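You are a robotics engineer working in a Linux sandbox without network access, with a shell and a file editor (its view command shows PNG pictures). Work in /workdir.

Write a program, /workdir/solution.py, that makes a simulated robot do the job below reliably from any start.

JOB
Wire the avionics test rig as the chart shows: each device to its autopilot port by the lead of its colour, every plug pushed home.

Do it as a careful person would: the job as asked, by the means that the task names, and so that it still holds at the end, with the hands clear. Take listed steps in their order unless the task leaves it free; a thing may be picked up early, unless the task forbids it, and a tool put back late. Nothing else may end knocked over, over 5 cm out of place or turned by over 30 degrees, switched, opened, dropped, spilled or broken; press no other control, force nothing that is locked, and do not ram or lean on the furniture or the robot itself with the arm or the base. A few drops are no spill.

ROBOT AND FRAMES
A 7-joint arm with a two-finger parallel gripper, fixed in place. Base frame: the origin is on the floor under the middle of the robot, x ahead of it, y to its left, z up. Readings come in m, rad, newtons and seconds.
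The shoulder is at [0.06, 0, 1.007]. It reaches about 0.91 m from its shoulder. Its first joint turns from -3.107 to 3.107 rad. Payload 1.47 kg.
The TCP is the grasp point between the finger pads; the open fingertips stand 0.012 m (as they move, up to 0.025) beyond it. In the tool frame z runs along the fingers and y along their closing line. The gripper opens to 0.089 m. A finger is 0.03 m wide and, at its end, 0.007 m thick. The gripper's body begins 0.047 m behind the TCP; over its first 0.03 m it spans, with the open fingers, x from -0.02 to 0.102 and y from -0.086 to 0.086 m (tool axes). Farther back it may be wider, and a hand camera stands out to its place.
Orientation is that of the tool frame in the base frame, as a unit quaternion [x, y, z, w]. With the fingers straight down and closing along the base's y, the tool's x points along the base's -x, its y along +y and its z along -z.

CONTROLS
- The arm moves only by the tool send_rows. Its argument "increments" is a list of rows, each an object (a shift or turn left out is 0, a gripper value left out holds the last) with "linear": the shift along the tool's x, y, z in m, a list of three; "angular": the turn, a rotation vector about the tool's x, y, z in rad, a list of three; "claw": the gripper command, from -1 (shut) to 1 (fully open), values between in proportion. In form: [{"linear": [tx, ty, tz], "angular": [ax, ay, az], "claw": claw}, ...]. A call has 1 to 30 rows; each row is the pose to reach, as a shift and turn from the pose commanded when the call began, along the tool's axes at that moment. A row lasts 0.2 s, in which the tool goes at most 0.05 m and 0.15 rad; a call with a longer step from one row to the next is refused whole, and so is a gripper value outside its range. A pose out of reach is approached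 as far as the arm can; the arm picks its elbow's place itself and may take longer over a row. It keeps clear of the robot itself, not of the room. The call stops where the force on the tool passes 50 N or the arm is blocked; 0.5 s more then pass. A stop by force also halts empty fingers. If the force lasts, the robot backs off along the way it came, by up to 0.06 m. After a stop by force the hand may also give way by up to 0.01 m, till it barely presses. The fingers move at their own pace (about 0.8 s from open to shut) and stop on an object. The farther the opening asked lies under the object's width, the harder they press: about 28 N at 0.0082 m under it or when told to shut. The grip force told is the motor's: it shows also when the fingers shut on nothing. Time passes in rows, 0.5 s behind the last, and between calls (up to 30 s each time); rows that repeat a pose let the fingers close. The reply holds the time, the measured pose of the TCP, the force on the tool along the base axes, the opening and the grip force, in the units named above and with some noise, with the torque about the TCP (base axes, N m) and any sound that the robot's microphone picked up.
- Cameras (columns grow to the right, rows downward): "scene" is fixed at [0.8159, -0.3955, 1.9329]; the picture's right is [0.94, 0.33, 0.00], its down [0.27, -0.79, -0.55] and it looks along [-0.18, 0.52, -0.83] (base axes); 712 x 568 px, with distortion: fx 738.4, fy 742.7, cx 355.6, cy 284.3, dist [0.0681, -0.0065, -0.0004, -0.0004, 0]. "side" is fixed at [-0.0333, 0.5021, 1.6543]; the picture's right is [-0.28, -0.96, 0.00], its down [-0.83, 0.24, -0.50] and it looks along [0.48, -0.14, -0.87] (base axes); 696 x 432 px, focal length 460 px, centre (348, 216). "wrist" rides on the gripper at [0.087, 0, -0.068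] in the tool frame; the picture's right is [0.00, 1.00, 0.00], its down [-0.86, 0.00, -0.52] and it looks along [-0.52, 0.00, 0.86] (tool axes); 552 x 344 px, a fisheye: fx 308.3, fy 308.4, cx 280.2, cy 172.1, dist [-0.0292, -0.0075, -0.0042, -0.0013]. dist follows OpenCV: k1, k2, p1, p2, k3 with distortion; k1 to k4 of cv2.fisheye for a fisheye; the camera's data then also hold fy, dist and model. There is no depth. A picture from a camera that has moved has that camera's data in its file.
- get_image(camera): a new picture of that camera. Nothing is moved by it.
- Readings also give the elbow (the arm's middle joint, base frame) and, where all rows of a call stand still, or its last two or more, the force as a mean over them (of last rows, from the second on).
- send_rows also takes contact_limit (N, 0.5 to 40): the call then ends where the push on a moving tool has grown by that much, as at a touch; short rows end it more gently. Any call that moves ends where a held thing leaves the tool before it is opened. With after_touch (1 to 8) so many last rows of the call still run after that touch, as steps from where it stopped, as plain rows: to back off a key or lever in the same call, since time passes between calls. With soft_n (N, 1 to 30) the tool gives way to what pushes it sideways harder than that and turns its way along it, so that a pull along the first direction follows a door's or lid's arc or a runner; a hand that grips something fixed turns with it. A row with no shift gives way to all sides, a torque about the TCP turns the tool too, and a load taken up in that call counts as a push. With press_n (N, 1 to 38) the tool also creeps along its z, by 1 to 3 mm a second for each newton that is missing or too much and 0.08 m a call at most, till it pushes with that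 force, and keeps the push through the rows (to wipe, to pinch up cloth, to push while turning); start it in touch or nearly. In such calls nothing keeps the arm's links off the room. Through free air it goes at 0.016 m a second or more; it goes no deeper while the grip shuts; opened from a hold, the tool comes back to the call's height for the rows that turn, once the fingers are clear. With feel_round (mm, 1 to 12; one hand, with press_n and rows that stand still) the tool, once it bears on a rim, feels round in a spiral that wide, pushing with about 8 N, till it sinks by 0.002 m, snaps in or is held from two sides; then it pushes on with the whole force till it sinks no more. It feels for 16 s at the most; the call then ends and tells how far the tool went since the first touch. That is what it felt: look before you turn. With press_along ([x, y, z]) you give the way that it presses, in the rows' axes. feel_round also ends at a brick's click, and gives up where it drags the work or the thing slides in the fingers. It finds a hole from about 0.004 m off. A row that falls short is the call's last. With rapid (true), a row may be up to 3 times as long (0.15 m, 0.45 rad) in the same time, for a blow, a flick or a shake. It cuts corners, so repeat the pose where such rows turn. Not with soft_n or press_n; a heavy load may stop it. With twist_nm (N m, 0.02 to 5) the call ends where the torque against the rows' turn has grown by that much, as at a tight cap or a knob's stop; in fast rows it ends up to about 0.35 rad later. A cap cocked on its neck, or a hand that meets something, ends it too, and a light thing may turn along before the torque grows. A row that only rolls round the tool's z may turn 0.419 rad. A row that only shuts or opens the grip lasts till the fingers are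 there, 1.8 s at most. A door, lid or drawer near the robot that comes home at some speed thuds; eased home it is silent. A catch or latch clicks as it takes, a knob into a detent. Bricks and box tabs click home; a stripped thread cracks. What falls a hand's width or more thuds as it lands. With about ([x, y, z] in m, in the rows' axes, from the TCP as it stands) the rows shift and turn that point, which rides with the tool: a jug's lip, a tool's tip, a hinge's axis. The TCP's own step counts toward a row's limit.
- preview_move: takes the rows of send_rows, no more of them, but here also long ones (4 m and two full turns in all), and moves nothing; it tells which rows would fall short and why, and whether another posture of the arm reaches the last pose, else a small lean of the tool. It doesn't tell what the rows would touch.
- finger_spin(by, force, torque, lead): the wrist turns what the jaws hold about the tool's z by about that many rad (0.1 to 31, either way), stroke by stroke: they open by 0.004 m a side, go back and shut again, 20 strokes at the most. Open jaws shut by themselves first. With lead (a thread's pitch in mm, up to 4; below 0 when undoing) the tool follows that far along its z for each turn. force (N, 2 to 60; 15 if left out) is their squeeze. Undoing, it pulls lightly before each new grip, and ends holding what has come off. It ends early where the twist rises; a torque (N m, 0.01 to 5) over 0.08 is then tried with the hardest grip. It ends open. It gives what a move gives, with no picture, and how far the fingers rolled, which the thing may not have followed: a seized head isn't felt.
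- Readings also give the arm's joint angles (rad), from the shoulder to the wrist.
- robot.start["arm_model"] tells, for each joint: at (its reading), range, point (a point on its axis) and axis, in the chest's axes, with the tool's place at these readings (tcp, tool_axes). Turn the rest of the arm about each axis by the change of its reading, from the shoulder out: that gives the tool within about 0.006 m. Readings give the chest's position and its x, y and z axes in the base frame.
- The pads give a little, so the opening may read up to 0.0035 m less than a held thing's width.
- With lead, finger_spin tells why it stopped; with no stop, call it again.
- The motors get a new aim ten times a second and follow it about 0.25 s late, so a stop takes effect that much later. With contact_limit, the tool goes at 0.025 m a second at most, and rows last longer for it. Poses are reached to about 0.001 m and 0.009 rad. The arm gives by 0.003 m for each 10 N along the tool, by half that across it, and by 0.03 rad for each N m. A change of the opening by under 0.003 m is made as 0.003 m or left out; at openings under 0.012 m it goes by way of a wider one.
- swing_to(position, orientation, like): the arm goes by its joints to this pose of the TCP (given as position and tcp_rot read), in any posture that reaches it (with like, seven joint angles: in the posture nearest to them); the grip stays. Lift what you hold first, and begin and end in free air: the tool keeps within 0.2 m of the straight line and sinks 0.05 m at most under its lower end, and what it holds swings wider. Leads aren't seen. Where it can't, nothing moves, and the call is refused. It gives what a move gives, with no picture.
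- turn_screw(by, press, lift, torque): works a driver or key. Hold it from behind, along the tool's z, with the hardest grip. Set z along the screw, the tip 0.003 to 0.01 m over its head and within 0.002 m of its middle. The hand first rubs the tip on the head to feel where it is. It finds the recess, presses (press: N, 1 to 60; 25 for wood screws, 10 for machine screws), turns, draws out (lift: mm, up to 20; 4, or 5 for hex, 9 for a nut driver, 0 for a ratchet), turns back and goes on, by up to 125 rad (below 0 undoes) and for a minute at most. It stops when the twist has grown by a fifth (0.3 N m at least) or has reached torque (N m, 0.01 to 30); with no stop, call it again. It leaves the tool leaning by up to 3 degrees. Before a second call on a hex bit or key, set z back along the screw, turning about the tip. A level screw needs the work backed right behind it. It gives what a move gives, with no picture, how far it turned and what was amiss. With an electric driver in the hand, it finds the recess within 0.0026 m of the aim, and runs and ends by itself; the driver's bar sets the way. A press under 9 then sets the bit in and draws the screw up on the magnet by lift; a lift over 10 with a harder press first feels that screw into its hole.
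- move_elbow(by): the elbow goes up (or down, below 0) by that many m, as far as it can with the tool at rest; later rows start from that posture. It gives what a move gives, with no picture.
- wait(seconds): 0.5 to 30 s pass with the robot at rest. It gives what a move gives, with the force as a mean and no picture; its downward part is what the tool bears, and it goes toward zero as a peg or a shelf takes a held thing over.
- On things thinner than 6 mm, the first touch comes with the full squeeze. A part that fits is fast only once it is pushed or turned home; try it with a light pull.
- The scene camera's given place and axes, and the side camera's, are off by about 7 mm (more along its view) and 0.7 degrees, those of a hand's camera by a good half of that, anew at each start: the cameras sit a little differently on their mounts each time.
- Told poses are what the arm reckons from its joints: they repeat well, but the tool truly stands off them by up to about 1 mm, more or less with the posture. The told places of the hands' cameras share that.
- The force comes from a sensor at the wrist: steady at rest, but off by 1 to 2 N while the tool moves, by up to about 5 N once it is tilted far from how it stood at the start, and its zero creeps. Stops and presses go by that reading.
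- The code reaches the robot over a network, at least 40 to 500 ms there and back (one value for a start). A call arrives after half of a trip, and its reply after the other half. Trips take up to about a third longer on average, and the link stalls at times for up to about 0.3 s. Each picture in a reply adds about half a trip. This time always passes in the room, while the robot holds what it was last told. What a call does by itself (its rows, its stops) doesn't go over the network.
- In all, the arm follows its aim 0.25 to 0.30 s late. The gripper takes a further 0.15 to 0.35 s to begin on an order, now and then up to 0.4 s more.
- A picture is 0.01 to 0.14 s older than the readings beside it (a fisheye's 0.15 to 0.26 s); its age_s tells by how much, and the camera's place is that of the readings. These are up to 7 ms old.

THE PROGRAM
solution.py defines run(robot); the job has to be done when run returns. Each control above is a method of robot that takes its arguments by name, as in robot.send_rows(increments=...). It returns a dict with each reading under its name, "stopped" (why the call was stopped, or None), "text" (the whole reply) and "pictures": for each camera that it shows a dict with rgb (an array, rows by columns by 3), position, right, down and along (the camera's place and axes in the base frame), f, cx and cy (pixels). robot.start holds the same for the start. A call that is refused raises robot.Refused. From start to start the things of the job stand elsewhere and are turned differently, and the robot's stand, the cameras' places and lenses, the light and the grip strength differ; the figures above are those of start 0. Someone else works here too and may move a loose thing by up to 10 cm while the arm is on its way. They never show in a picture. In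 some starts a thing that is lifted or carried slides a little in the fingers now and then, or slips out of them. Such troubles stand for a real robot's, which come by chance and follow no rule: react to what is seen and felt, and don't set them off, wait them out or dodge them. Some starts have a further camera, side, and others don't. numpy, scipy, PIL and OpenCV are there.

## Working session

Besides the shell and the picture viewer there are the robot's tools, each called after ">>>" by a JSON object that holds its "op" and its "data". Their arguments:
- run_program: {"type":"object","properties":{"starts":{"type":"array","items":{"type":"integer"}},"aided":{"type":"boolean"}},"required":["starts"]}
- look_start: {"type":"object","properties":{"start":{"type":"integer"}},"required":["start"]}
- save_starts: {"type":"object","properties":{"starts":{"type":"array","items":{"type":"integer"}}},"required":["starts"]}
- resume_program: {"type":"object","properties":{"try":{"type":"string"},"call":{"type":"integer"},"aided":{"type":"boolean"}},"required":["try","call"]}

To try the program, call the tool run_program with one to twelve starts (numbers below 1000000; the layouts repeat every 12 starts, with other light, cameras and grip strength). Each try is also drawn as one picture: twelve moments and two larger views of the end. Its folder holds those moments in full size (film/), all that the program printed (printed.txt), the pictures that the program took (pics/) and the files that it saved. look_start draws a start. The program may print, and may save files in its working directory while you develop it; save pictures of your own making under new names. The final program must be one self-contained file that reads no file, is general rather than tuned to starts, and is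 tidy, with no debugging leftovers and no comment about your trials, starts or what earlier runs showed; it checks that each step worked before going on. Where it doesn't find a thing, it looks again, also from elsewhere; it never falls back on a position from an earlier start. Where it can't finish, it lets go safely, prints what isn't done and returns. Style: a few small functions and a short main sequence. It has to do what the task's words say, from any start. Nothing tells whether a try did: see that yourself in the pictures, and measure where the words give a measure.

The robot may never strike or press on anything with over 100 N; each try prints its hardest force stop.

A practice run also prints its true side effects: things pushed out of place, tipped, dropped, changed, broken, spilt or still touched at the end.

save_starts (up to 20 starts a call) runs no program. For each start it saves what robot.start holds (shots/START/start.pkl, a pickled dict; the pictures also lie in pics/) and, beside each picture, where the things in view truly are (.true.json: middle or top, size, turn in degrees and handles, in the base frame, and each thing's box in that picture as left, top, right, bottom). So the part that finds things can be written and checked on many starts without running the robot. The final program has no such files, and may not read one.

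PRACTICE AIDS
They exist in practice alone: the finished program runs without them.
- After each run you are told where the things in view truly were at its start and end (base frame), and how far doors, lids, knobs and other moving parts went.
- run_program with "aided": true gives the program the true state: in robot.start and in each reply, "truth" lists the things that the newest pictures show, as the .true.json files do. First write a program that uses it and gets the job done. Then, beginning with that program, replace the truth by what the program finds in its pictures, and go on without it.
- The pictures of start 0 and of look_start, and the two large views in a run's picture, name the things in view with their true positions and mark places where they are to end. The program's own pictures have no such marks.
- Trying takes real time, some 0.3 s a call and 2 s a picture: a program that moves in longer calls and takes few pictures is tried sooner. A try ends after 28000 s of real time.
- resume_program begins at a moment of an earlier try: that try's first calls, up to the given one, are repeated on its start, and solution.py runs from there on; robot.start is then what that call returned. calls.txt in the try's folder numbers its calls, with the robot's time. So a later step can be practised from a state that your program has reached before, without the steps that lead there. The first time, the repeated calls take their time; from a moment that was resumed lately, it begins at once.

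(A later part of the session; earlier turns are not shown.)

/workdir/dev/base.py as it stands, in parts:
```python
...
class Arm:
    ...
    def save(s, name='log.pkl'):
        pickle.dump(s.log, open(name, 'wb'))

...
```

>>> {"op": "run_program", "data": {"starts": [60,61,62,63,64,65,66,67,68,69,70,71], "aided": false}}

```text
start 60: the program ran to its end; ended at 877 s after 375 calls; force stops 0; side effects: none; picture: runs/027_start60/film.png
truly, at the start (base frame, m): orange lead middle [0.664, 0.128, 0.732]; orange plug middle [0.542, 0.259, 0.736], turned 43.0 degrees; orange plug middle [0.785, -0.004, 0.736], turned -137.0 degrees; yellow lead middle [0.671, 0.258, 0.732]; yellow plug middle [0.568, 0.404, 0.736], turned 35.0 degrees; yellow plug middle [0.775, 0.112, 0.736], turned -145.0 degrees; purple lead middle [0.618, 0.115, 0.732]; purple plug middle [0.493, 0.245, 0.736], turned 44.0 degrees; purple plug middle [0.741, -0.014, 0.736], turned -136.0 degrees; white lead middle [0.365, 0.435, 0.732]; white plug middle [0.24, 0.564, 0.736], turned 44.0 degrees; white plug middle [0.49, 0.307, 0.736], turned -136.0 degrees; blue lead middle [0.291, 0.455, 0.732]; blue plug middle [0.172, 0.588, 0.736], turned 42.0 degrees; blue plug middle [0.411, 0.321, 0.736], turned -138.0 degrees; green lead middle [0.481, 0.444, 0.732]
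truly, at the end (base frame, m): orange lead middle [0.378, 0.495, 0.745]; orange plug middle [0.355, 0.631, 0.76], turned -45.0 degrees; orange plug middle [0.511, 0.474, 0.76], turned -46.0 degrees; yellow lead middle [0.428, 0.453, 0.744]; yellow plug middle [0.394, 0.592, 0.76], turned -45.0 degrees; yellow plug middle [0.563, 0.423, 0.76], turned -46.0 degrees; purple lead middle [0.417, 0.439, 0.744]; purple plug middle [0.432, 0.553, 0.76], turned -45.0 degrees; purple plug middle [0.537, 0.448, 0.76], turned -45.0 degrees; white lead middle [0.482, 0.386, 0.743]; white plug middle [0.472, 0.514, 0.76], turned -45.0 degrees; white plug middle [0.614, 0.372, 0.76], turned -45.0 degrees; blue lead middle [0.58, 0.279, 0.746]; blue plug middle [0.588, 0.397, 0.761], turned -45.0 degrees; blue plug middle [0.705, 0.281, 0.76], turned -45.0 degrees; green lead middle [0.633, 0.226, 0.742]
All leads are plugged in.

start 61: the program ran to its end; ended at 768 s after 326 calls; force stops 0; side effects: none; picture: runs/027_start61/film.png
truly, at the start (base frame, m): orange lead middle [0.748, 0.13, 0.732]; orange plug middle [0.61, 0.245, 0.736], turned 50.0 degrees; orange plug middle [0.886, 0.016, 0.736], turned -130.0 degrees; yellow lead middle [0.669, 0.095, 0.732]; yellow plug middle [0.549, 0.228, 0.736], turned 42.0 degrees; yellow plug middle [0.79, -0.037, 0.736], turned -138.0 degrees; purple lead middle [0.616, 0.04, 0.732]; purple plug middle [0.48, 0.158, 0.736], turned 49.0 degrees; purple plug middle [0.751, -0.077, 0.736], turned -131.0 degrees; white lead middle [0.334, 0.381, 0.732]; white plug middle [0.208, 0.508, 0.736], turned 45.0 degrees; white plug middle [0.461, 0.254, 0.736], turned -135.0 degrees; blue lead middle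 [0.295, 0.363, 0.732]; blue plug middle [0.166, 0.487, 0.736], turned 46.0 degrees; blue plug middle [0.424, 0.238, 0.736], turned -134.0 degrees; green lead middle [0.453, 0.432, 0.732]
truly, at the end (base frame, m): orange lead middle [0.38, 0.425, 0.742]; orange plug middle [0.355, 0.56, 0.76], turned -44.0 degrees; orange plug middle [0.512, 0.403, 0.76], turned -46.0 degrees; yellow lead middle [0.428, 0.382, 0.745]; yellow plug middle [0.394, 0.521, 0.76], turned -44.0 degrees; yellow plug middle [0.563, 0.352, 0.761], turned -45.0 degrees; purple lead middle [0.417, 0.369, 0.745]; purple plug middle [0.433, 0.483, 0.76], turned -45.0 degrees; purple plug middle [0.537, 0.378, 0.76], turned -45.0 degrees; white lead middle [0.482, 0.316, 0.743]; white plug middle [0.472, 0.443, 0.76], turned -45.0 degrees; white plug middle [0.614, 0.301, 0.76], turned -45.0 degrees; blue lead middle [0.579, 0.209, 0.745]; blue plug middle [0.589, 0.327, 0.76], turned -45.0 degrees; blue plug middle [0.705, 0.21, 0.76], turned -45.0 degrees; green lead middle [0.64, 0.153, 0.743]
All leads are plugged in.

start 62: the program ran to its end; ended at 861 s after 427 calls; force stops 0; side effects: none; picture: runs/027_start62/film.png
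truly, at the start (base frame, m): orange lead middle [0.556, -0.276, 0.732]; orange plug middle [0.552, -0.096, 0.736], turned 1.0 degrees; orange plug middle [0.559, -0.455, 0.736], turned -179.0 degrees; yellow lead middle [0.673, -0.239, 0.732]; yellow plug middle [0.671, -0.059, 0.736], turned 1.0 degrees; yellow plug middle [0.675, -0.418, 0.736], turned -179.0 degrees; purple lead middle [0.51, -0.283, 0.732]; purple plug middle [0.509, -0.104, 0.736], turned 0.0 degrees; purple plug middle [0.511, -0.462, 0.736], turned -180.0 degrees; white lead middle [0.641, 0.12, 0.733]; white plug middle [0.675, 0.296, 0.736], turned -11.0 degrees; white plug middle [0.607, -0.056, 0.736], turned 169.0 degrees; blue lead middle [0.548, 0.179, 0.733]; blue plug middle [0.544, 0.357, 0.736], turned 0.0 degrees; blue plug middle [0.549, 0.001, 0.736], turned 178.0 degrees; green lead middle [0.645, 0.19, 0.733]
truly, at the end (base frame, m): orange lead middle [0.619, 0.182, 0.742]; orange plug middle [0.697, 0.295, 0.76], turned -89.0 degrees; orange plug middle [0.697, 0.073, 0.76], turned -90.0 degrees; yellow lead middle [0.623, 0.116, 0.743]; yellow plug middle [0.697, 0.24, 0.76], turned -90.0 degrees; yellow plug middle [0.697, 0.002, 0.76], turned -90.0 degrees; purple lead middle [0.604, 0.111, 0.743]; purple plug middle [0.697, 0.185, 0.76], turned -90.0 degrees; purple plug middle [0.697, 0.037, 0.76], turned -90.0 degrees; white lead middle [0.624, 0.031, 0.743]; white plug middle [0.697, 0.13, 0.76], turned -89.0 degrees; white plug middle [0.697, -0.071, 0.76], turned -90.0 degrees; blue lead middle [0.607, -0.112, 0.746]; blue plug middle [0.697, -0.035, 0.761], turned -90.0 degrees; blue plug middle [0.697, -0.2, 0.76], turned -90.0 degrees; green lead middle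 [0.606, -0.189, 0.743]
something is in the way at the yellow plug
All leads are plugged in.

start 63: the program ran to its end; ended at 844 s after 345 calls; force stops 0; side effects: none; picture: runs/027_start63/film.png
truly, at the start (base frame, m): orange lead middle [0.413, -0.257, 0.732]; orange plug middle [0.414, -0.078, 0.736], turned 0.0 degrees; orange plug middle [0.412, -0.436, 0.736], turned 180.0 degrees; yellow lead middle [0.507, -0.279, 0.732]; yellow plug middle [0.481, -0.102, 0.736], turned 8.0 degrees; yellow plug middle [0.532, -0.457, 0.736], turned -172.0 degrees; purple lead middle [0.362, -0.265, 0.732]; purple plug middle [0.357, -0.086, 0.736], turned 2.0 degrees; purple plug middle [0.367, -0.444, 0.736], turned -178.0 degrees; white lead middle [0.414, 0.195, 0.732]; white plug middle [0.422, 0.374, 0.736], turned -3.0 degrees; white plug middle [0.406, 0.016, 0.736], turned 177.0 degrees; blue lead middle [0.352, 0.163, 0.732]; blue plug middle [0.358, 0.342, 0.736], turned -2.0 degrees; blue plug middle [0.346, -0.017, 0.736], turned 178.0 degrees; green lead middle [0.532, 0.086, 0.732]
truly, at the end (base frame, m): orange lead middle [0.468, 0.184, 0.744]; orange plug middle [0.547, 0.295, 0.76], turned -90.0 degrees; orange plug middle [0.547, 0.073, 0.76], turned -90.0 degrees; yellow lead middle [0.473, 0.117, 0.743]; yellow plug middle [0.547, 0.24, 0.76], turned -89.0 degrees; yellow plug middle [0.547, 0.001, 0.76], turned -91.0 degrees; purple lead middle [0.456, 0.116, 0.744]; purple plug middle [0.547, 0.185, 0.76], turned -90.0 degrees; purple plug middle [0.547, 0.037, 0.76], turned -90.0 degrees; white lead middle [0.464, 0.032, 0.744]; white plug middle [0.547, 0.13, 0.76], turned -90.0 degrees; white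 plug middle [0.547, -0.071, 0.76], turned -90.0 degrees; blue lead middle [0.457, -0.114, 0.745]; blue plug middle [0.547, -0.035, 0.76], turned -90.0 degrees; blue plug middle [0.547, -0.2, 0.76], turned -90.0 degrees; green lead middle [0.458, -0.186, 0.742]
All leads are plugged in.

start 64: the program ran to its end; ended at 845 s after 369 calls; force stops 0; side effects: none; picture: runs/027_start64/film.png
truly, at the start (base frame, m): orange lead middle [0.504, -0.21, 0.732]; orange plug middle [0.506, -0.031, 0.736], turned -1.0 degrees; orange plug middle [0.502, -0.389, 0.736], turned 179.0 degrees; yellow lead middle [0.638, -0.21, 0.732]; yellow plug middle [0.649, -0.031, 0.736], turned -3.0 degrees; yellow plug middle [0.628, -0.389, 0.736], turned 177.0 degrees; purple lead middle [0.456, -0.221, 0.732]; purple plug middle [0.454, -0.041, 0.736], turned 1.0 degrees; purple plug middle [0.458, -0.4, 0.736], turned -179.0 degrees; white lead middle [0.518, 0.242, 0.732]; white plug middle [0.516, 0.421, 0.736], turned 0.0 degrees; white plug middle [0.519, 0.063, 0.736], turned -180.0 degrees; blue lead middle [0.458, 0.197, 0.732]; blue plug middle [0.446, 0.376, 0.736], turned 4.0 degrees; blue plug middle [0.471, 0.018, 0.736], turned -176.0 degrees; green lead middle [0.64, 0.232, 0.732]
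truly, at the end (base frame, m): orange lead middle [0.568, 0.233, 0.744]; orange plug middle [0.647, 0.345, 0.76], turned -90.0 degrees; orange plug middle [0.647, 0.124, 0.76], turned -90.0 degrees; yellow lead middle [0.573, 0.168, 0.743]; yellow plug middle [0.647, 0.29, 0.76], turned -89.0 degrees; yellow plug middle [0.647, 0.052, 0.76], turned -90.0 degrees; purple lead middle [0.556, 0.167, 0.744]; purple plug middle [0.647, 0.236, 0.76], turned -90.0 degrees; purple plug middle [0.647, 0.087, 0.76], turned -90.0 degrees; white lead middle [0.564, 0.082, 0.743]; white plug middle [0.647, 0.18, 0.76], turned -90.0 degrees; white plug middle [0.647, -0.021, 0.76], turned -90.0 degrees; blue lead middle [0.558, -0.061, 0.745]; blue plug middle [0.647, 0.015, 0.76], turned -90.0 degrees; blue plug middle [0.647, -0.15, 0.76], turned -90.0 degrees; green lead middle [0.559, -0.135, 0.742]
All leads are plugged in.

start 65: the program ran to its end; ended at 925 s after 446 calls; force stops 0; side effects: none; picture: runs/027_start65/film.png
truly, at the start (base frame, m): orange lead middle [0.419, -0.172, 0.732]; orange plug middle [0.419, 0.008, 0.736], turned 0.0 degrees; orange plug middle [0.42, -0.351, 0.736], turned -180.0 degrees; yellow lead middle [0.482, -0.165, 0.732]; yellow plug middle [0.489, 0.014, 0.736], turned -2.0 degrees; yellow plug middle [0.475, -0.344, 0.736], turned 178.0 degrees; purple lead middle [0.357, -0.157, 0.732]; purple plug middle [0.36, 0.022, 0.736], turned -1.0 degrees; purple plug middle [0.354, -0.336, 0.736], turned 179.0 degrees; white lead middle [0.418, 0.287, 0.732]; white plug middle [0.419, 0.466, 0.736], turned 0.0 degrees; white plug middle [0.417, 0.107, 0.736], turned 180.0 degrees; blue lead middle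 [0.346, 0.287, 0.732]; blue plug middle [0.345, 0.466, 0.736], turned 0.0 degrees; blue plug middle [0.347, 0.108, 0.736], turned -180.0 degrees; green lead middle [0.519, 0.268, 0.732]
truly, at the end (base frame, m): orange lead middle [0.469, 0.282, 0.743]; orange plug middle [0.547, 0.395, 0.76], turned -90.0 degrees; orange plug middle [0.547, 0.173, 0.76], turned -90.0 degrees; yellow lead middle [0.473, 0.218, 0.742]; yellow plug middle [0.547, 0.34, 0.76], turned -89.0 degrees; yellow plug middle [0.547, 0.101, 0.76], turned -90.0 degrees; purple lead middle [0.455, 0.216, 0.745]; purple plug middle [0.547, 0.285, 0.76], turned -90.0 degrees; purple plug middle [0.547, 0.137, 0.76], turned -90.0 degrees; white lead middle [0.463, 0.133, 0.744]; white plug middle [0.546, 0.23, 0.76], turned -90.0 degrees; white plug middle [0.547, 0.03, 0.76], turned -91.0 degrees; blue lead middle [0.457, -0.013, 0.745]; blue plug middle [0.547, 0.065, 0.76], turned -90.0 degrees; blue plug middle [0.547, -0.1, 0.76], turned -90.0 degrees; green lead middle [0.463, -0.08, 0.742]
All leads are plugged in.

start 66: the program ran to its end; ended at 742 s after 346 calls; force stops 0; side effects: none; picture: runs/027_start66/film.png
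truly, at the start (base frame, m): orange lead middle [0.177, -0.541, 0.732]; orange plug middle [0.302, -0.412, 0.736], turned -44.0 degrees; orange plug middle [0.053, -0.669, 0.736], turned 136.0 degrees; yellow lead middle [0.238, -0.643, 0.732]; yellow plug middle [0.371, -0.523, 0.736], turned -48.0 degrees; yellow plug middle [0.104, -0.763, 0.736], turned 132.0 degrees; purple lead middle [0.139, -0.52, 0.732]; purple plug middle [0.261, -0.388, 0.736], turned -43.0 degrees; purple plug middle [0.018, -0.651, 0.736], turned 137.0 degrees; white lead middle [0.478, -0.237, 0.732]; white plug middle [0.603, -0.108, 0.736], turned -44.0 degrees; white plug middle [0.353, -0.365, 0.736], turned 136.0 degrees; blue lead middle [0.47, -0.182, 0.732]; blue plug middle [0.593, -0.052, 0.736], turned -43.0 degrees; blue plug middle [0.347, -0.313, 0.736], turned 137.0 degrees; green lead middle [0.606, -0.305, 0.732]
truly, at the end (base frame, m): orange lead middle [0.531, -0.272, 0.745]; orange plug middle [0.666, -0.249, 0.76], turned -135.0 degrees; orange plug middle [0.509, -0.406, 0.761], turned -135.0 degrees; yellow lead middle [0.488, -0.323, 0.743]; yellow plug middle [0.627, -0.288, 0.76], turned -134.0 degrees; yellow plug middle [0.458, -0.457, 0.76], turned -136.0 degrees; purple lead middle [0.475, -0.31, 0.744]; purple plug middle [0.589, -0.327, 0.76], turned -135.0 degrees; purple plug middle [0.483, -0.431, 0.76], turned -135.0 degrees; white lead middle [0.422, -0.376, 0.743]; white plug middle [0.549, -0.366, 0.76], turned -134.0 degrees; white plug middle [0.407, -0.508, 0.76], turned -135.0 degrees; blue lead middle [0.316, -0.472, 0.746]; blue plug middle [0.433, -0.483, 0.76], turned -135.0 degrees; blue plug middle [0.316, -0.599, 0.76], turned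 -135.0 degrees; green lead middle [0.273, -0.522, 0.743]
All leads are plugged in.

start 67: the program ran to its end; ended at 1992 s after 1144 calls; force stops 0; side effects: none; picture: runs/027_start67/film.png
truly, at the start (base frame, m): orange lead middle [0.599, 0.128, 0.732]; orange plug middle [0.471, 0.253, 0.736], turned 45.0 degrees; orange plug middle [0.726, 0.002, 0.736], turned -135.0 degrees; yellow lead middle [0.683, 0.231, 0.732]; yellow plug middle [0.544, 0.355, 0.736], turned 52.0 degrees; yellow plug middle [0.828, 0.136, 0.736], turned -128.0 degrees; purple lead middle [0.555, 0.109, 0.732]; purple plug middle [0.425, 0.233, 0.736], turned 46.0 degrees; purple plug middle [0.684, -0.015, 0.736], turned -134.0 degrees; white lead middle [0.277, 0.452, 0.732]; white plug middle [0.151, 0.58, 0.736], turned 45.0 degrees; white plug middle [0.403, 0.325, 0.736], turned -135.0 degrees; blue lead middle [0.223, 0.431, 0.732]; blue plug middle [0.107, 0.567, 0.736], turned 41.0 degrees; blue plug middle [0.341, 0.295, 0.736], turned -139.0 degrees; green lead middle [0.403, 0.458, 0.732]
truly, at the end (base frame, m): orange lead middle [0.308, 0.495, 0.744]; orange plug middle [0.284, 0.631, 0.76], turned -45.0 degrees; orange plug middle [0.441, 0.474, 0.76], turned -45.0 degrees; yellow lead middle [0.683, 0.231, 0.732]; yellow plug middle [0.545, 0.356, 0.736], turned 50.0 degrees; yellow plug middle [0.828, 0.136, 0.736], turned -128.0 degrees; purple lead middle [0.346, 0.44, 0.744]; purple plug middle [0.362, 0.553, 0.76], turned -45.0 degrees; purple plug middle [0.467, 0.448, 0.76], turned -45.0 degrees; white lead middle [0.412, 0.386, 0.741]; white plug middle [0.401, 0.514, 0.76], turned -45.0 degrees; white plug middle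 [0.543, 0.372, 0.759], turned -45.0 degrees; blue lead middle [0.509, 0.278, 0.745]; blue plug middle [0.518, 0.397, 0.76], turned -45.0 degrees; blue plug middle [0.635, 0.281, 0.76], turned -45.0 degrees; green lead middle [0.56, 0.232, 0.742]
the yellow plug does not lie right in the fingers
something is in the way at the yellow plug
the yellow plug is hemmed in
the yellow plug is hemmed in
something is in the way at the yellow plug
something is in the way at the yellow plug
something is in the way at the yellow plug
something is in the way at the yellow plug
something is in the way at the yellow plug
something is in the way at the yellow plug
something is in the way at the yellow plug
something is in the way at the yellow plug
something is in the way at the yellow plug
something is in the way at the yellow plug
something is in the way at the yellow plug
something is in the way at the yellow plug
something is in the way at the yellow plug
something is in the way at the yellow plug
something is in the way at the yellow plug
something is in the way at the yellow plug
something is in the way at the yellow plug
something is in the way at the yellow plug
something is in the way at the yellow plug
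something is in the way at the yellow plug
something is in the way at the yellow plug
something is in the way at the yellow plug
something is in the way at the yellow plug
something is in the way at the yellow plug
something is in the way at the yellow plug
something is in the way at the yellow plug
something is in the way at the yellow plug
something is in the way at the yellow plug
something is in the way at the yellow plug
something is in the way at the yellow plug
something is in the way at the yellow plug
something is in the way at the yellow plug
something is in the way at the yellow plug
something is in the way at the yellow plug
something is in the way at the yellow plug
something is in the way at the yellow plug
something is in the way at the yellow plug
something is in the way at the yellow plug
something is in the way at the yellow plug
something is in the way at the yellow plug
something is in the way at the yellow plug
Not plugged in: ELEVATOR, 3

start 68: the program ran to its end; ended at 804 s after 361 calls; force stops 0; side effects: none; picture: runs/027_start68/film.png
truly, at the start (base frame, m): orange lead middle [0.56, -0.268, 0.732]; orange plug middle [0.568, -0.089, 0.736], turned -3.0 degrees; orange plug middle [0.552, -0.447, 0.736], turned 177.0 degrees; yellow lead middle [0.7, -0.284, 0.732]; yellow plug middle [0.688, -0.102, 0.736], turned 8.0 degrees; yellow plug middle [0.738, -0.457, 0.736], turned -172.0 degrees; purple lead middle [0.506, -0.288, 0.732]; purple plug middle [0.497, -0.109, 0.736], turned 3.0 degrees; purple plug middle [0.516, -0.467, 0.736], turned -177.0 degrees; white lead middle [0.563, 0.177, 0.732]; white plug middle [0.562, 0.356, 0.736], turned 0.0 degrees; white plug middle [0.565, -0.002,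 0.736], turned -180.0 degrees; blue lead middle [0.498, 0.193, 0.732]; blue plug middle [0.498, 0.372, 0.736], turned 0.0 degrees; blue plug middle [0.498, 0.014, 0.736], turned 180.0 degrees; green lead middle [0.687, 0.203, 0.732]
truly, at the end (base frame, m): orange lead middle [0.62, 0.177, 0.743]; orange plug middle [0.697, 0.296, 0.76], turned -90.0 degrees; orange plug middle [0.697, 0.073, 0.76], turned -90.0 degrees; yellow lead middle [0.625, 0.111, 0.743]; yellow plug middle [0.697, 0.24, 0.76], turned -90.0 degrees; yellow plug middle [0.697, 0.002, 0.76], turned -90.0 degrees; purple lead middle [0.605, 0.116, 0.745]; purple plug middle [0.697, 0.185, 0.76], turned -90.0 degrees; purple plug middle [0.697, 0.037, 0.76], turned -90.0 degrees; white lead middle [0.614, 0.032, 0.744]; white plug middle [0.697, 0.13, 0.76], turned -90.0 degrees; white plug middle [0.697, -0.071, 0.76], turned -90.0 degrees; blue lead middle [0.607, -0.112, 0.744]; blue plug middle [0.697, -0.035, 0.76], turned -90.0 degrees; blue plug middle [0.697, -0.2, 0.76], turned -90.0 degrees; green lead middle [0.611, -0.182, 0.744]
All leads are plugged in.

start 69: the program ran to its end; ended at 783 s after 321 calls; force stops 0; side effects: none; picture: runs/027_start69/film.png
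truly, at the start (base frame, m): orange lead middle [0.553, -0.272, 0.732]; orange plug middle [0.55, -0.093, 0.736], turned 1.0 degrees; orange plug middle [0.556, -0.451, 0.736], turned -179.0 degrees; yellow lead middle [0.631, -0.244, 0.732]; yellow plug middle [0.666, -0.068, 0.736], turned -11.0 degrees; yellow plug middle [0.597, -0.42, 0.736], turned 169.0 degrees; purple lead middle [0.516, -0.248, 0.732]; purple plug middle [0.51, -0.069, 0.736], turned 2.0 degrees; purple plug middle [0.521, -0.427, 0.736], turned -178.0 degrees; white lead middle [0.561, 0.187, 0.732]; white plug middle [0.558, 0.367, 0.736], turned 1.0 degrees; white plug middle [0.564, 0.008, 0.736], turned -179.0 degrees; blue lead middle [0.559, 0.116, 0.737]; blue plug middle [0.539, 0.296, 0.736], turned 8.0 degrees; blue plug middle [0.59, -0.059, 0.736], turned -172.0 degrees; green lead middle [0.672, 0.212, 0.732]
truly, at the end (base frame, m): orange lead middle [0.617, 0.183, 0.746]; orange plug middle [0.697, 0.295, 0.76], turned -90.0 degrees; orange plug middle [0.697, 0.074, 0.76], turned -91.0 degrees; yellow lead middle [0.623, 0.119, 0.743]; yellow plug middle [0.697, 0.24, 0.76], turned -90.0 degrees; yellow plug middle [0.697, 0.002, 0.76], turned -91.0 degrees; purple lead middle [0.606, 0.114, 0.743]; purple plug middle [0.697, 0.186, 0.76], turned -90.0 degrees; purple plug middle [0.697, 0.037, 0.76], turned -90.0 degrees; white lead middle [0.613, 0.032, 0.746]; white plug middle [0.697, 0.13, 0.76], turned -90.0 degrees; white plug middle [0.697, -0.071, 0.76], turned -91.0 degrees; blue lead middle [0.608, -0.115, 0.747]; blue plug middle [0.697, -0.035, 0.76], turned -90.0 degrees; blue plug middle [0.697, -0.2, 0.76], turned -90.0 degrees; green lead middle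 [0.609, -0.18, 0.742]
a pose is out of the arm's reach
All leads are plugged in.

start 70: the program ran to its end; ended at 842 s after 359 calls; force stops 0; side effects: none; picture: runs/027_start70/film.png
truly, at the start (base frame, m): orange lead middle [0.219, -0.5, 0.732]; orange plug middle [0.377, -0.414, 0.736], turned -61.0 degrees; orange plug middle [0.062, -0.585, 0.736], turned 119.0 degrees; yellow lead middle [0.216, -0.504, 0.733]; yellow plug middle [0.323, -0.376, 0.736], turned -58.0 degrees; yellow plug middle [0.114, -0.636, 0.736], turned 123.0 degrees; purple lead middle [0.166, -0.418, 0.732]; purple plug middle [0.298, -0.297, 0.736], turned -48.0 degrees; purple plug middle [0.034, -0.539, 0.736], turned 132.0 degrees; white lead middle [0.514, -0.149, 0.732]; white plug middle [0.64, -0.022, 0.736], turned -45.0 degrees; white plug middle [0.387, -0.275, 0.736], turned 135.0 degrees; blue lead middle [0.48, -0.124, 0.732]; blue plug middle [0.6, 0.009, 0.736], turned -42.0 degrees; blue plug middle [0.36, -0.257, 0.736], turned 138.0 degrees; green lead middle [0.571, -0.219, 0.732]
truly, at the end (base frame, m): orange lead middle [0.531, -0.201, 0.743]; orange plug middle [0.666, -0.178, 0.76], turned -135.0 degrees; orange plug middle [0.509, -0.335, 0.76], turned -135.0 degrees; yellow lead middle [0.493, -0.254, 0.744]; yellow plug middle [0.627, -0.217, 0.76], turned -134.0 degrees; yellow plug middle [0.458, -0.386, 0.76], turned -136.0 degrees; purple lead middle [0.475, -0.24, 0.744]; purple plug middle [0.589, -0.256, 0.76], turned -135.0 degrees; purple plug middle [0.484, -0.361, 0.76], turned -135.0 degrees; white lead middle [0.422, -0.305, 0.743]; white plug middle [0.549, -0.295, 0.76], turned -135.0 degrees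; white plug middle [0.407, -0.437, 0.76], turned -135.0 degrees; blue lead middle [0.314, -0.404, 0.745]; blue plug middle [0.433, -0.412, 0.76], turned -135.0 degrees; blue plug middle [0.316, -0.529, 0.76], turned -135.0 degrees; green lead middle [0.265, -0.455, 0.742]
All leads are plugged in.

start 71: the program ran to its end; ended at 763 s after 349 calls; force stops 0; side effects: none; picture: runs/027_start71/film.png
truly, at the start (base frame, m): orange lead middle [0.514, -0.248, 0.732]; orange plug middle [0.518, -0.069, 0.736], turned -1.0 degrees; orange plug middle [0.509, -0.427, 0.736], turned 179.0 degrees; yellow lead middle [0.619, -0.259, 0.732]; yellow plug middle [0.614, -0.079, 0.736], turned 2.0 degrees; yellow plug middle [0.625, -0.438, 0.736], turned -178.0 degrees; purple lead middle [0.459, -0.288, 0.732]; purple plug middle [0.465, -0.109, 0.736], turned -2.0 degrees; purple plug middle [0.452, -0.467, 0.736], turned 178.0 degrees; white lead middle [0.516, 0.198, 0.732]; white plug middle [0.52, 0.377, 0.736], turned -1.0 degrees; white plug middle [0.511, 0.019, 0.736], turned 179.0 degrees; blue lead middle [0.473, 0.154, 0.732]; blue plug middle [0.472, 0.333, 0.736], turned 0.0 degrees; blue plug middle [0.474, -0.025, 0.736], turned -180.0 degrees; green lead middle [0.622, 0.175, 0.732]
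truly, at the end (base frame, m): orange lead middle [0.568, 0.182, 0.744]; orange plug middle [0.647, 0.295, 0.76], turned -90.0 degrees; orange plug middle [0.647, 0.073, 0.76], turned -90.0 degrees; yellow lead middle [0.573, 0.119, 0.743]; yellow plug middle [0.647, 0.24, 0.76], turned -89.0 degrees; yellow plug middle [0.647, 0.002, 0.76], turned -91.0 degrees; purple lead middle [0.556, 0.117, 0.745]; purple plug middle [0.647, 0.185, 0.76], turned -90.0 degrees; purple plug middle [0.647, 0.037, 0.76], turned -90.0 degrees; white lead middle [0.563, 0.033, 0.744]; white plug middle [0.647, 0.13, 0.76], turned -90.0 degrees; white plug middle [0.647, -0.071, 0.76], turned -91.0 degrees; blue lead middle [0.56, -0.105, 0.746]; blue plug middle [0.647, -0.035, 0.76], turned -90.0 degrees; blue plug middle [0.647, -0.2, 0.76], turned -90.0 degrees; green lead middle [0.561, -0.183, 0.742]
All leads are plugged in.
```

```bash
cd /workdir; ls runs/027_start60 runs/027_start60/film; ls runs/027_start60/pics | tail -6; python3 - <<'EOF'
from PIL import Image, ImageDraw
import glob
ims=[]
for n in range(60,72):
    f=sorted(glob.glob(f'/workdir/runs/027_start{n}/pics/*wrist.png'))
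    f.sort(key=lambda p:int(p.split('/')[-1].split('_')[0]))
    im=Image.open(f[-1]).convert('RGB').crop((0,40,552,260)).resize((828,330),Image.LANCZOS)
    ImageDraw.Draw(im).text((4,4),str(n),fill=(255,0,0))
    ims.append(im)
for k in range(2):
    W=Image.new('RGB',(828*2,330*3))
    for i,im in enumerate(ims[6*k:6*k+6]): W.paste(im,(828*(i%2),330*(i//2)))
    W.save(f'/tmp/end{k}.png')
EOF
```

```text
runs/027_start60:
calls.txt
film
film.png
pics
printed.txt
solution.py

runs/027_start60/film:
00_0s.png
01_30s.png
02_66s.png
03_92s.png
04_146s.png
05_194s.png
06_274s.png
07_340s.png
08_481s.png
09_611s.png
10_809s.png
11_877s.png
409_wrist.json
409_wrist.png
417_wrist.json
417_wrist.png
425_wrist.json
425_wrist.png
```

View /tmp/end0.png

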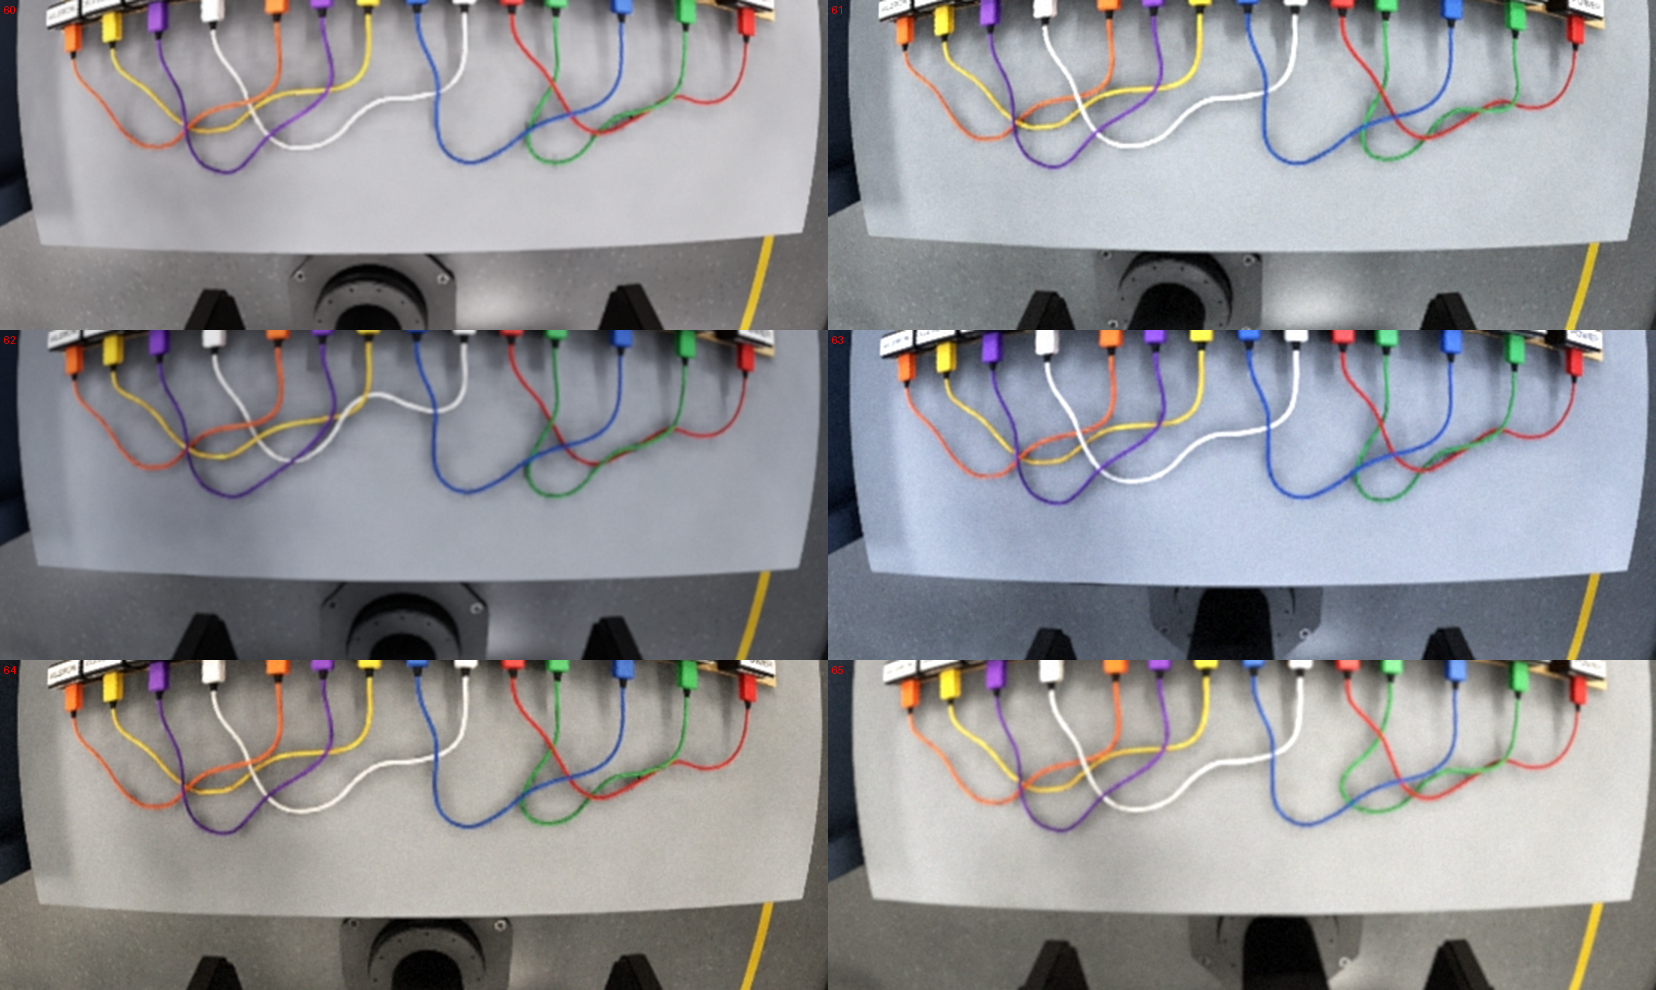

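View /tmp/end1.png

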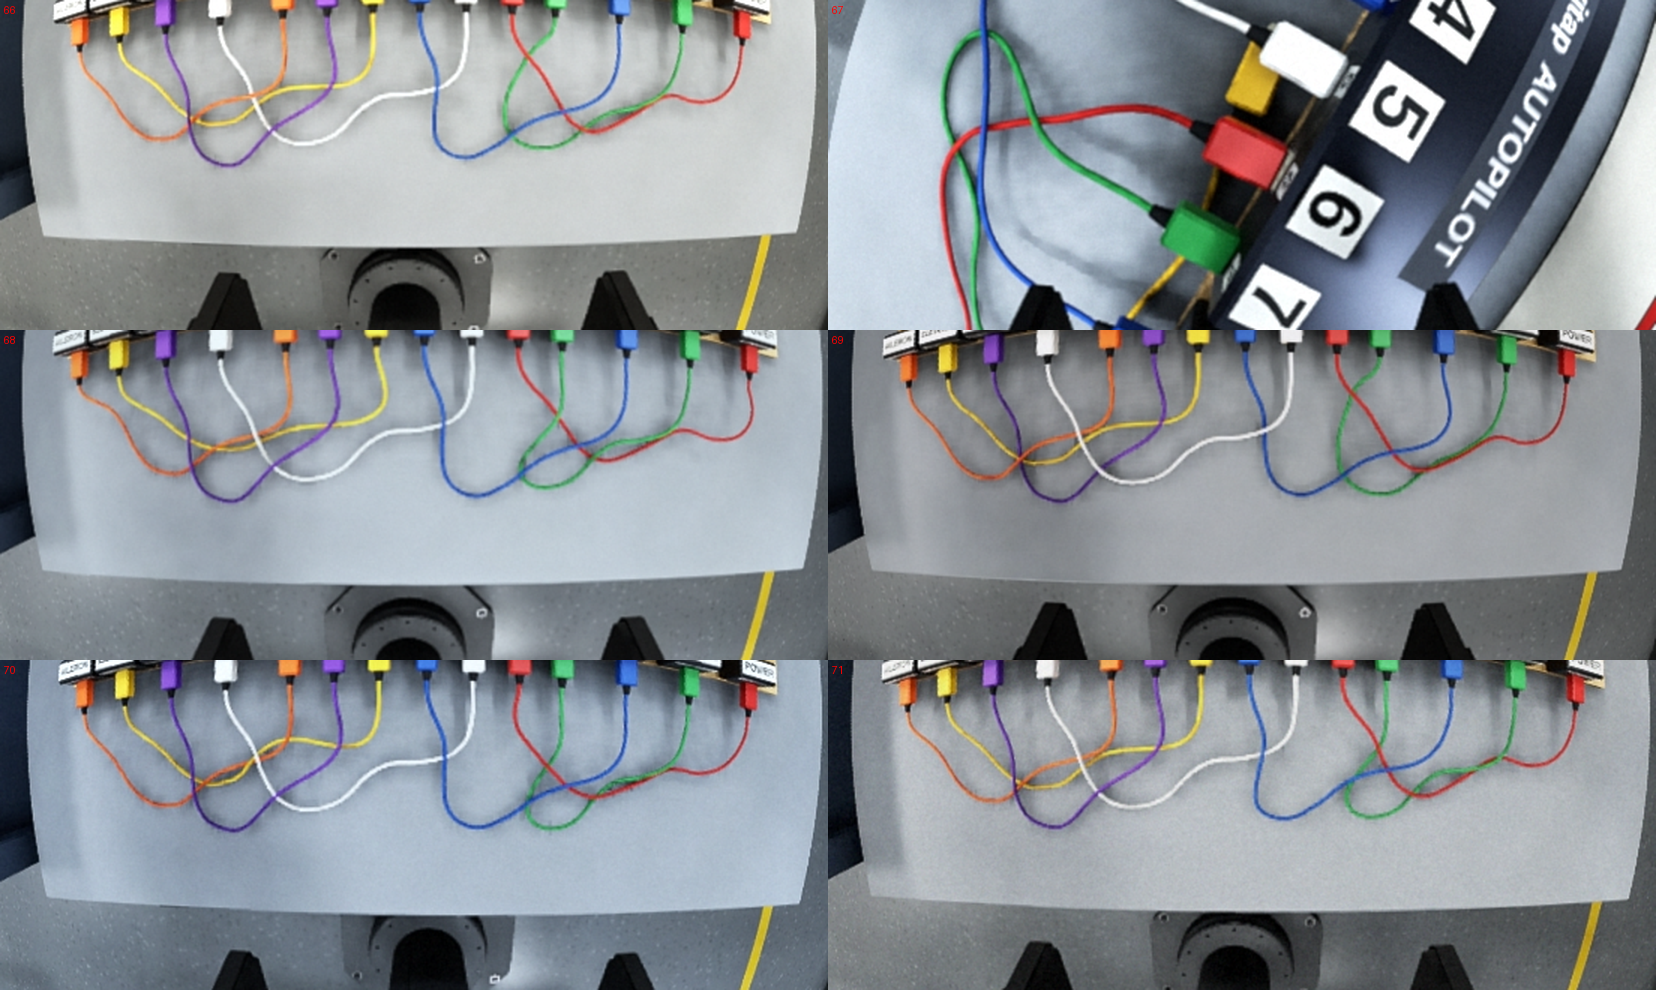

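```bash
cd /workdir; sed -n 1,140p runs/027_start67/calls.txt | cut -c1-200; ls runs/027_start67/pics | sort -n | head -70 | tr '\n' ' '
```

```text
1 14.2 s swing_to
2 15.2 s wait
3 15.3 s get_image
4 17.1 s swing_to
5 18.1 s wait
6 18.2 s get_image
7 20.2 s swing_to
8 21.3 s wait
9 21.4 s get_image
10 24.0 s swing_to
11 25.1 s wait
12 25.2 s get_image
13 28.7 s swing_to
14 29.7 s wait
15 29.8 s get_image
16 34.6 s swing_to
17 35.7 s wait
18 35.8 s get_image
19 40.0 s swing_to
20 41.1 s wait
21 41.2 s get_image
22 44.5 s swing_to
23 45.5 s wait
24 45.6 s get_image
25 49.8 s swing_to
26 50.9 s wait
27 50.9 s get_image
28 55.7 s send_rows
29 56.9 s send_rows
30 59.5 s send_rows
31 61.0 s send_rows
32 63.3 s swing_to
33 65.2 s send_rows
34 66.2 s wait
35 66.3 s get_image
36 70.2 s swing_to
37 71.3 s wait
38 71.3 s get_image
39 75.8 s send_rows
40 77.4 s send_rows
41 79.4 s send_rows
42 81.3 s send_rows
43 82.9 s send_rows
44 87.6 s send_rows
45 88.9 s send_rows
46 90.4 s swing_to
47 92.0 s send_rows
48 93.1 s wait
49 93.2 s get_image
50 97.4 s swing_to
51 98.4 s wait
52 98.5 s get_image
53 100.6 s send_rows
54 101.4 s send_rows
55 103.4 s send_rows
56 104.8 s send_rows
57 109.9 s send_rows
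58 111.3 s send_rows
59 112.5 s send_rows
60 116.6 s send_rows
61 117.8 s send_rows
62 120.5 s swing_to
63 122.1 s send_rows
64 123.2 s wait
65 123.2 s get_image
66 127.4 s swing_to
67 128.5 s wait
68 128.5 s get_image
69 133.0 s send_rows
70 133.8 s send_rows
71 135.8 s send_rows
72 137.0 s send_rows
73 140.9 s send_rows
74 142.1 s send_rows
75 143.3 s send_rows
76 147.3 s send_rows
77 148.6 s send_rows
78 150.0 s swing_to
79 151.6 s send_rows
80 152.6 s wait
81 152.7 s get_image
82 157.1 s swing_to
83 158.2 s wait
84 158.3 s get_image
85 160.2 s send_rows
86 161.0 s send_rows
87 163.0 s send_rows
88 164.2 s send_rows
89 181.7 s send_rows
90 188.6 s send_rows
91 189.6 s wait
92 189.7 s get_image
93 192.4 s send_rows
94 195.7 s send_rows
95 197.4 s send_rows
96 199.2 s send_rows
97 201.2 s swing_to
98 203.0 s send_rows
99 204.0 s wait
100 204.1 s get_image
101 207.7 s swing_to
102 208.8 s wait
103 208.9 s get_image
104 211.1 s send_rows
105 211.9 s send_rows
106 213.9 s send_rows
107 215.3 s send_rows
108 223.1 s send_rows
109 224.2 s wait
110 224.3 s get_image
111 227.0 s send_rows
112 230.0 s send_rows
113 231.6 s send_rows
114 233.2 s send_rows
115 234.7 s swing_to
116 236.7 s send_rows
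117 237.7 s wait
118 237.8 s get_image
119 241.6 s swing_to
120 242.7 s wait
121 242.8 s get_image
122 245.1 s send_rows
123 245.9 s send_rows
124 247.9 s send_rows
125 249.3 s send_rows
126 261.8 s send_rows
127 262.8 s wait
128 262.9 s get_image
129 265.4 s send_rows
130 268.7 s send_rows
131 269.9 s send_rows
132 271.5 s send_rows
133 273.3 s swing_to
134 274.9 s send_rows
135 276.0 s wait
136 276.0 s get_image
137 279.5 s swing_to
138 280.6 s wait
139 280.6 s get_image
140 282.8 s send_rows
000_scene.json 000_scene.png 000_side.json 000_side.png 000_wrist.json 000_wrist.png 004_wrist.json 004_wrist.png 007_wrist.json 007_wrist.png 011_wrist.json 011_wrist.png 014_wrist.json 014_wrist.png 018_wrist.json 018_wrist.png 022_wrist.json 022_wrist.png 026_wrist.json 026_wrist.png 030_wrist.json 030_wrist.png 034_wrist.json 034_wrist.png 044_wrist.json 044_wrist.png 048_wrist.json 048_wrist.png 063_wrist.json 063_wrist.png 067_wrist.json 067_wrist.png 083_wrist.json 083_wrist.png 087_wrist.json 087_wrist.png 103_wrist.json 103_wrist.png 106_wrist.json 106_wrist.png 116_wrist.json 116_wrist.png 126_wrist.json 126_wrist.png 129_wrist.json 129_wrist.png 137_wrist.json 137_wrist.png 146_wrist.json 146_wrist.png 150_wrist.json 150_wrist.png 158_wrist.json 158_wrist.png 167_wrist.json 167_wrist.png 170_wrist.json 170_wrist.png 178_wrist.json 178_wrist.png 186_wrist.json 186_wrist.png 190_wrist.json 190_wrist.png 199_wrist.json 199_wrist.png 203_wrist.json 203_wrist.png 211_wrist.json 211_wrist.png 
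```

```bash
cd /workdir; python3 - <<'EOF'
from PIL import Image, ImageDraw
ids=['044','048','063','067','083','087']
W=Image.new('RGB',(828*2,516*3))
for i,k in enumerate(ids):
    im=Image.open(f'runs/027_start67/pics/{k}_wrist.png').convert('RGB').resize((828,516),Image.LANCZOS)
    ImageDraw.Draw(im).text((4,4),k,fill=(255,0,0))
    W.paste(im,(828*(i%2),516*(i//2)))
W.save('/tmp/a.png')
EOF
cat dev/brief.py | head -40; cat dev/sv.py; cat dev/t50.py; cat dev/mkres.py; cat dev/hook.py
```

```text
"""brief.py RUN...: one line per attempt"""
import sys; sys.path.insert(0,'/workdir/dev')
from show import *
for run in sys.argv[1:]:
    log=load(run); n=0; line=''; last=None; t=0; lastfit=None
    print('===',run,end='')
    for e in log:
        if e[0]=='call':
            n=e[5]
            if 'position' in e[3] and e[4]:
                last=e[3]; fr=e[4][0]; t=last['time_s']
                if last.get('heard'): line+=' ['+str(last['heard'])+' x%.0f]'%rigpose(last,fr)[0]
                if e[2].get('contact_limit',0)>30: line+=' P38'
                if last['stopped'] and 'contact_limit' not in e[2]: line+=' STOP(%s)'%last['stopped'][:25]
        elif e[0]=='in' and e[1]=='find_held_plug': expd=e[2][2]
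        elif e[0]=='out':
            if e[1]=='measure_rig': line+=' '+fmt(lastfit)
            if e[1]=='feel_table': line+=' floor %.1f z %.1f'%(e[2]*1e3,(e[2]+fr[2])*1e3)
            if e[1]=='fit_rig': lastfit=e[2]
            if e[1]=='choose': print(line); line='%d %.0fs %s'%(n,t,(e[2]['socket']+(' ASIDE%.0f'%(e[2]['aside']*1e3) if e[2]['aside'] else '')) if isinstance(e[2],dict) else e[2][1])
            if e[1]=='inspect': line+=' '+fmt(e[2][0])
            if e[1]=='plan_grasp':
                w=e[2] if isinstance(e[2],dict) else e[2][1]; line+=' %s%.0f'%('E' if w['by_ends'] else 'S',w['off'])
            if e[1]=='straighten': line+=' STR(%.0f,%.0f,%s)'%(*rigpose(last,fr)[:2],'touch' if last['stopped'] else '')
            if e[1]=='plan_way': line+=' G%.0f'%e[2]['u'] if not(e[2]['du'] or e[2]['dv']) else ' SL(%.0f,%.0f)'%(e[2]['du'],e[2]['dv'])
            if e[1]=='plan_pull': line+=' pull%.0f,%.0f'%tuple(1e3*v for v in (e[2] if len(e[2])==2 else e[2][1][:2]))
            if e[1] =='take': line+=' w%.1f'%(last['gripper_width']*1e3)
            if e[1]=='find_held_plug': line+=' h%s p%.0f'%(','.join('%.1f'%v for v in (e[2][0]-expd)*1e3),e[2][1]/DEG)
            if e[1]=='press_home': line+=' PRESS%s'%e[2]
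            if e[1]=='set_down': line+=' down'
            if e[1]=='roll_over': line+=' ROLL'
            if e[1]=='find_covers': line+=' '+str({k:v for k,v in e[2].items() if v})
        elif e[0]=='err' and e[1]!='line_up' and e[1]!='pick_up': line+=' !%s:%s w%.1f@%d'%(e[1],' '.join(e[2].split()[-4:]),last['gripper_width']*1e3,n)
        elif e[0]=='refused': line+=' REFUSED '+e[3][:60]
    print(line)
"""sv.py OUT COLS RUN [first last]: all survey pictures of a run (from pics/), rectified"""
import sys,json,glob; sys.path.insert(0,'/workdir/dev')
from show import *
from pv import rect
def pics(run):
    out=[]
    for f in sorted(glob.glob(f'/workdir/runs/{run}/pics/*_wrist.json'),key=lambda f:int(f.split('/')[-1].split('_')[0])):
        d=json.load(open(f)); d={k:(np.array(v) if isinstance(v,list) else v) for k,v in d.items()}
        d['rgb']=cv2.imread(f.replace('.json','.png'))[...,::-1].copy(); d['n']=int(f.split('/')[-1].split('_')[0]); out.append(d)
    return out
def frame_of(run):
    log=load(run); return [e[4] for e in log if e[0]=='call' and e[4]][-1]
if __name__=='__main__':
    run=sys.argv[3]; fr,mo=frame_of(run); ims=[]
    for p in pics(run):
        v=View(p,fr,mo)
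        if v.place[2]>0.3 and abs(v.place[1])<0.03 and p['n']>25:
            im=rect(v,(-0.24,0.03),(-0.38,0.40),0.00125); cv2.putText(im,'%d'%p['n'],(3,14),0,0.45,(255,0,255),1); ims.append(im)
    if len(sys.argv)>4: ims=ims[int(sys.argv[4]):int(sys.argv[5])]
    cols=int(sys.argv[2]); ims=[np.pad(i,((0,2),(0,2),(0,0))) for i in ims]
    while len(ims)%cols: ims.append(ims[0]*0)
    cv2.imwrite(sys.argv[1],np.vstack([np.hstack(ims[i:i+cols]) for i in range(0,len(ims),cols)])[...,::-1])
import sys; sys.path.insert(0,'/workdir/dev')
from sv import *
def close(run):
    fr,mo=frame_of(run); vs=[View(p,fr,mo) for p in pics(run)]
    l=[v for v in vs if abs(v.place[1]-0.22)<0.02 and abs(v.place[2]-0.2)<0.02][0]
    r=[v for v in vs if abs(v.place[1]+0.2)<0.02 and abs(v.place[2]-0.2)<0.02][0]
    return l,r
if __name__=='__main__':
    rows=[]
    for run in sys.argv[1:]:
        l,r=close(run)
        rows.append(np.hstack([rect(l,(-0.24,0.02),(0,0.44),0.0006),rect(r,(-0.24,0.02),(-0.44,0),0.0006)]))
    cv2.imwrite('tmp/a.png',np.vstack(rows)[...,::-1])
"""mkres.py RUN CALL BODYFILE : builds solution.py = sol + state at that call + body + hook"""
import sys; sys.path.insert(0,'/workdir/dev')
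from show import *
run,call,body=sys.argv[1],int(sys.argv[2]),open(sys.argv[3]).read()
log=load(run); n=0; floor=0; snapped=set(); sock=None
for e in log:
    if e[0]=='call':
        n=e[5]
        if n>call: break
        if e[4]: fr,mo=e[4]
        if 'snap' in str(e[3].get('heard')) and sock: snapped.add(sock)
    elif e[0]=='out' and e[1]=='feel_table': floor=e[2]
    elif e[0]=='out' and e[1]=='choose': sock=e[2]['socket'] if isinstance(e[2],dict) else e[2][1]
src=open('/workdir/dev/sol.py').read()+f'''

def restore(robot):
    hand = Hand(robot)
    hand.frame, hand.mount, hand.floor, hand.snapped = np.array({fr.tolist()}), np.array({mo.tolist()}), {float(floor)}, set({sorted(snapped)})
    return hand

'''+body+open('/workdir/dev/hook.py').read()
open('/workdir/solution.py','w').write(src); print(floor,snapped)


# ======== dev logging ========
import pickle as _pk, traceback as _tb, time as _tm, copy as _cp
_LOG = []
_MAXCALLS = 470
_HAND = [None]
class _Robot:
    def __init__(s, r): s._r = r; s.start = r.start; s.Refused = r.Refused; s.n = 0
    def __getattr__(s, name):
        f = getattr(s._r, name)
        def call(**kw):
            if s.n > _MAXCALLS: raise RuntimeError('call budget')
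            try:
                rep = f(**kw)
            except Exception as e:
                _LOG.append(('refused', name, kw, str(e))); raise
            s.n += 1
            h = _HAND[0]
            _LOG.append(('call', name, {k: v for k, v in kw.items() if k != 'increments'}, {k: v for k, v in rep.items() if k != 'text'},
                         None if h is None or h.frame is None else (h.frame.copy(), h.mount.copy()), s.n))
            return rep
        return call
def _small(a):
    if isinstance(a, type): return a.__name__
    if isinstance(a, Table): return [_small(a.plugs), sorted(a.seated)]
    if isinstance(a, (Hand, View, _Robot)): return None
    if isinstance(a, np.ndarray): return a.copy() if a.size < 100 else None
    if isinstance(a, dict): return None if ('rgb' in a or 'seen' in a) else {k: _small(v) for k, v in a.items()}
    if hasattr(a, '_fields'): return {k: _small(v) for k, v in a._asdict().items()}
    if isinstance(a, (list, tuple)): return [_small(x) for x in a]
    return _cp.copy(a)
def _trace(name):
    f = globals().get(name)
    if f is None: return
    def g(*a, **k):
        _LOG.append(('in', name, _small(a)))
        try: r = f(*a, **k)
        except Exception as e:
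            _LOG.append(('err', name, str(e))); raise
        _LOG.append(('out', name, _small(r) if name != 'feel_table' else a[0].floor)); return r
    globals()[name] = g
for _n in 'roll_over find_covers straighten find_rig fit_rig measure_rig feel_table survey choose inspect take plan_pull set_down carry insert let_go plan_grasp pick_up press_home line_up find_held_plug'.split(): _trace(_n)
_init = Hand.__init__
def _i(s, *a, **k): _init(s, *a, **k); _HAND[0] = s
Hand.__init__ = _i
_run = run
def run(robot):
    t0 = _tm.time()
    try: _run(_Robot(robot))
    except Exception: print(_tb.format_exc()[-900:])
    finally:
        _pk.dump(_LOG, open('log.pkl', 'wb'))
        print('real', round(_tm.time() - t0))
```

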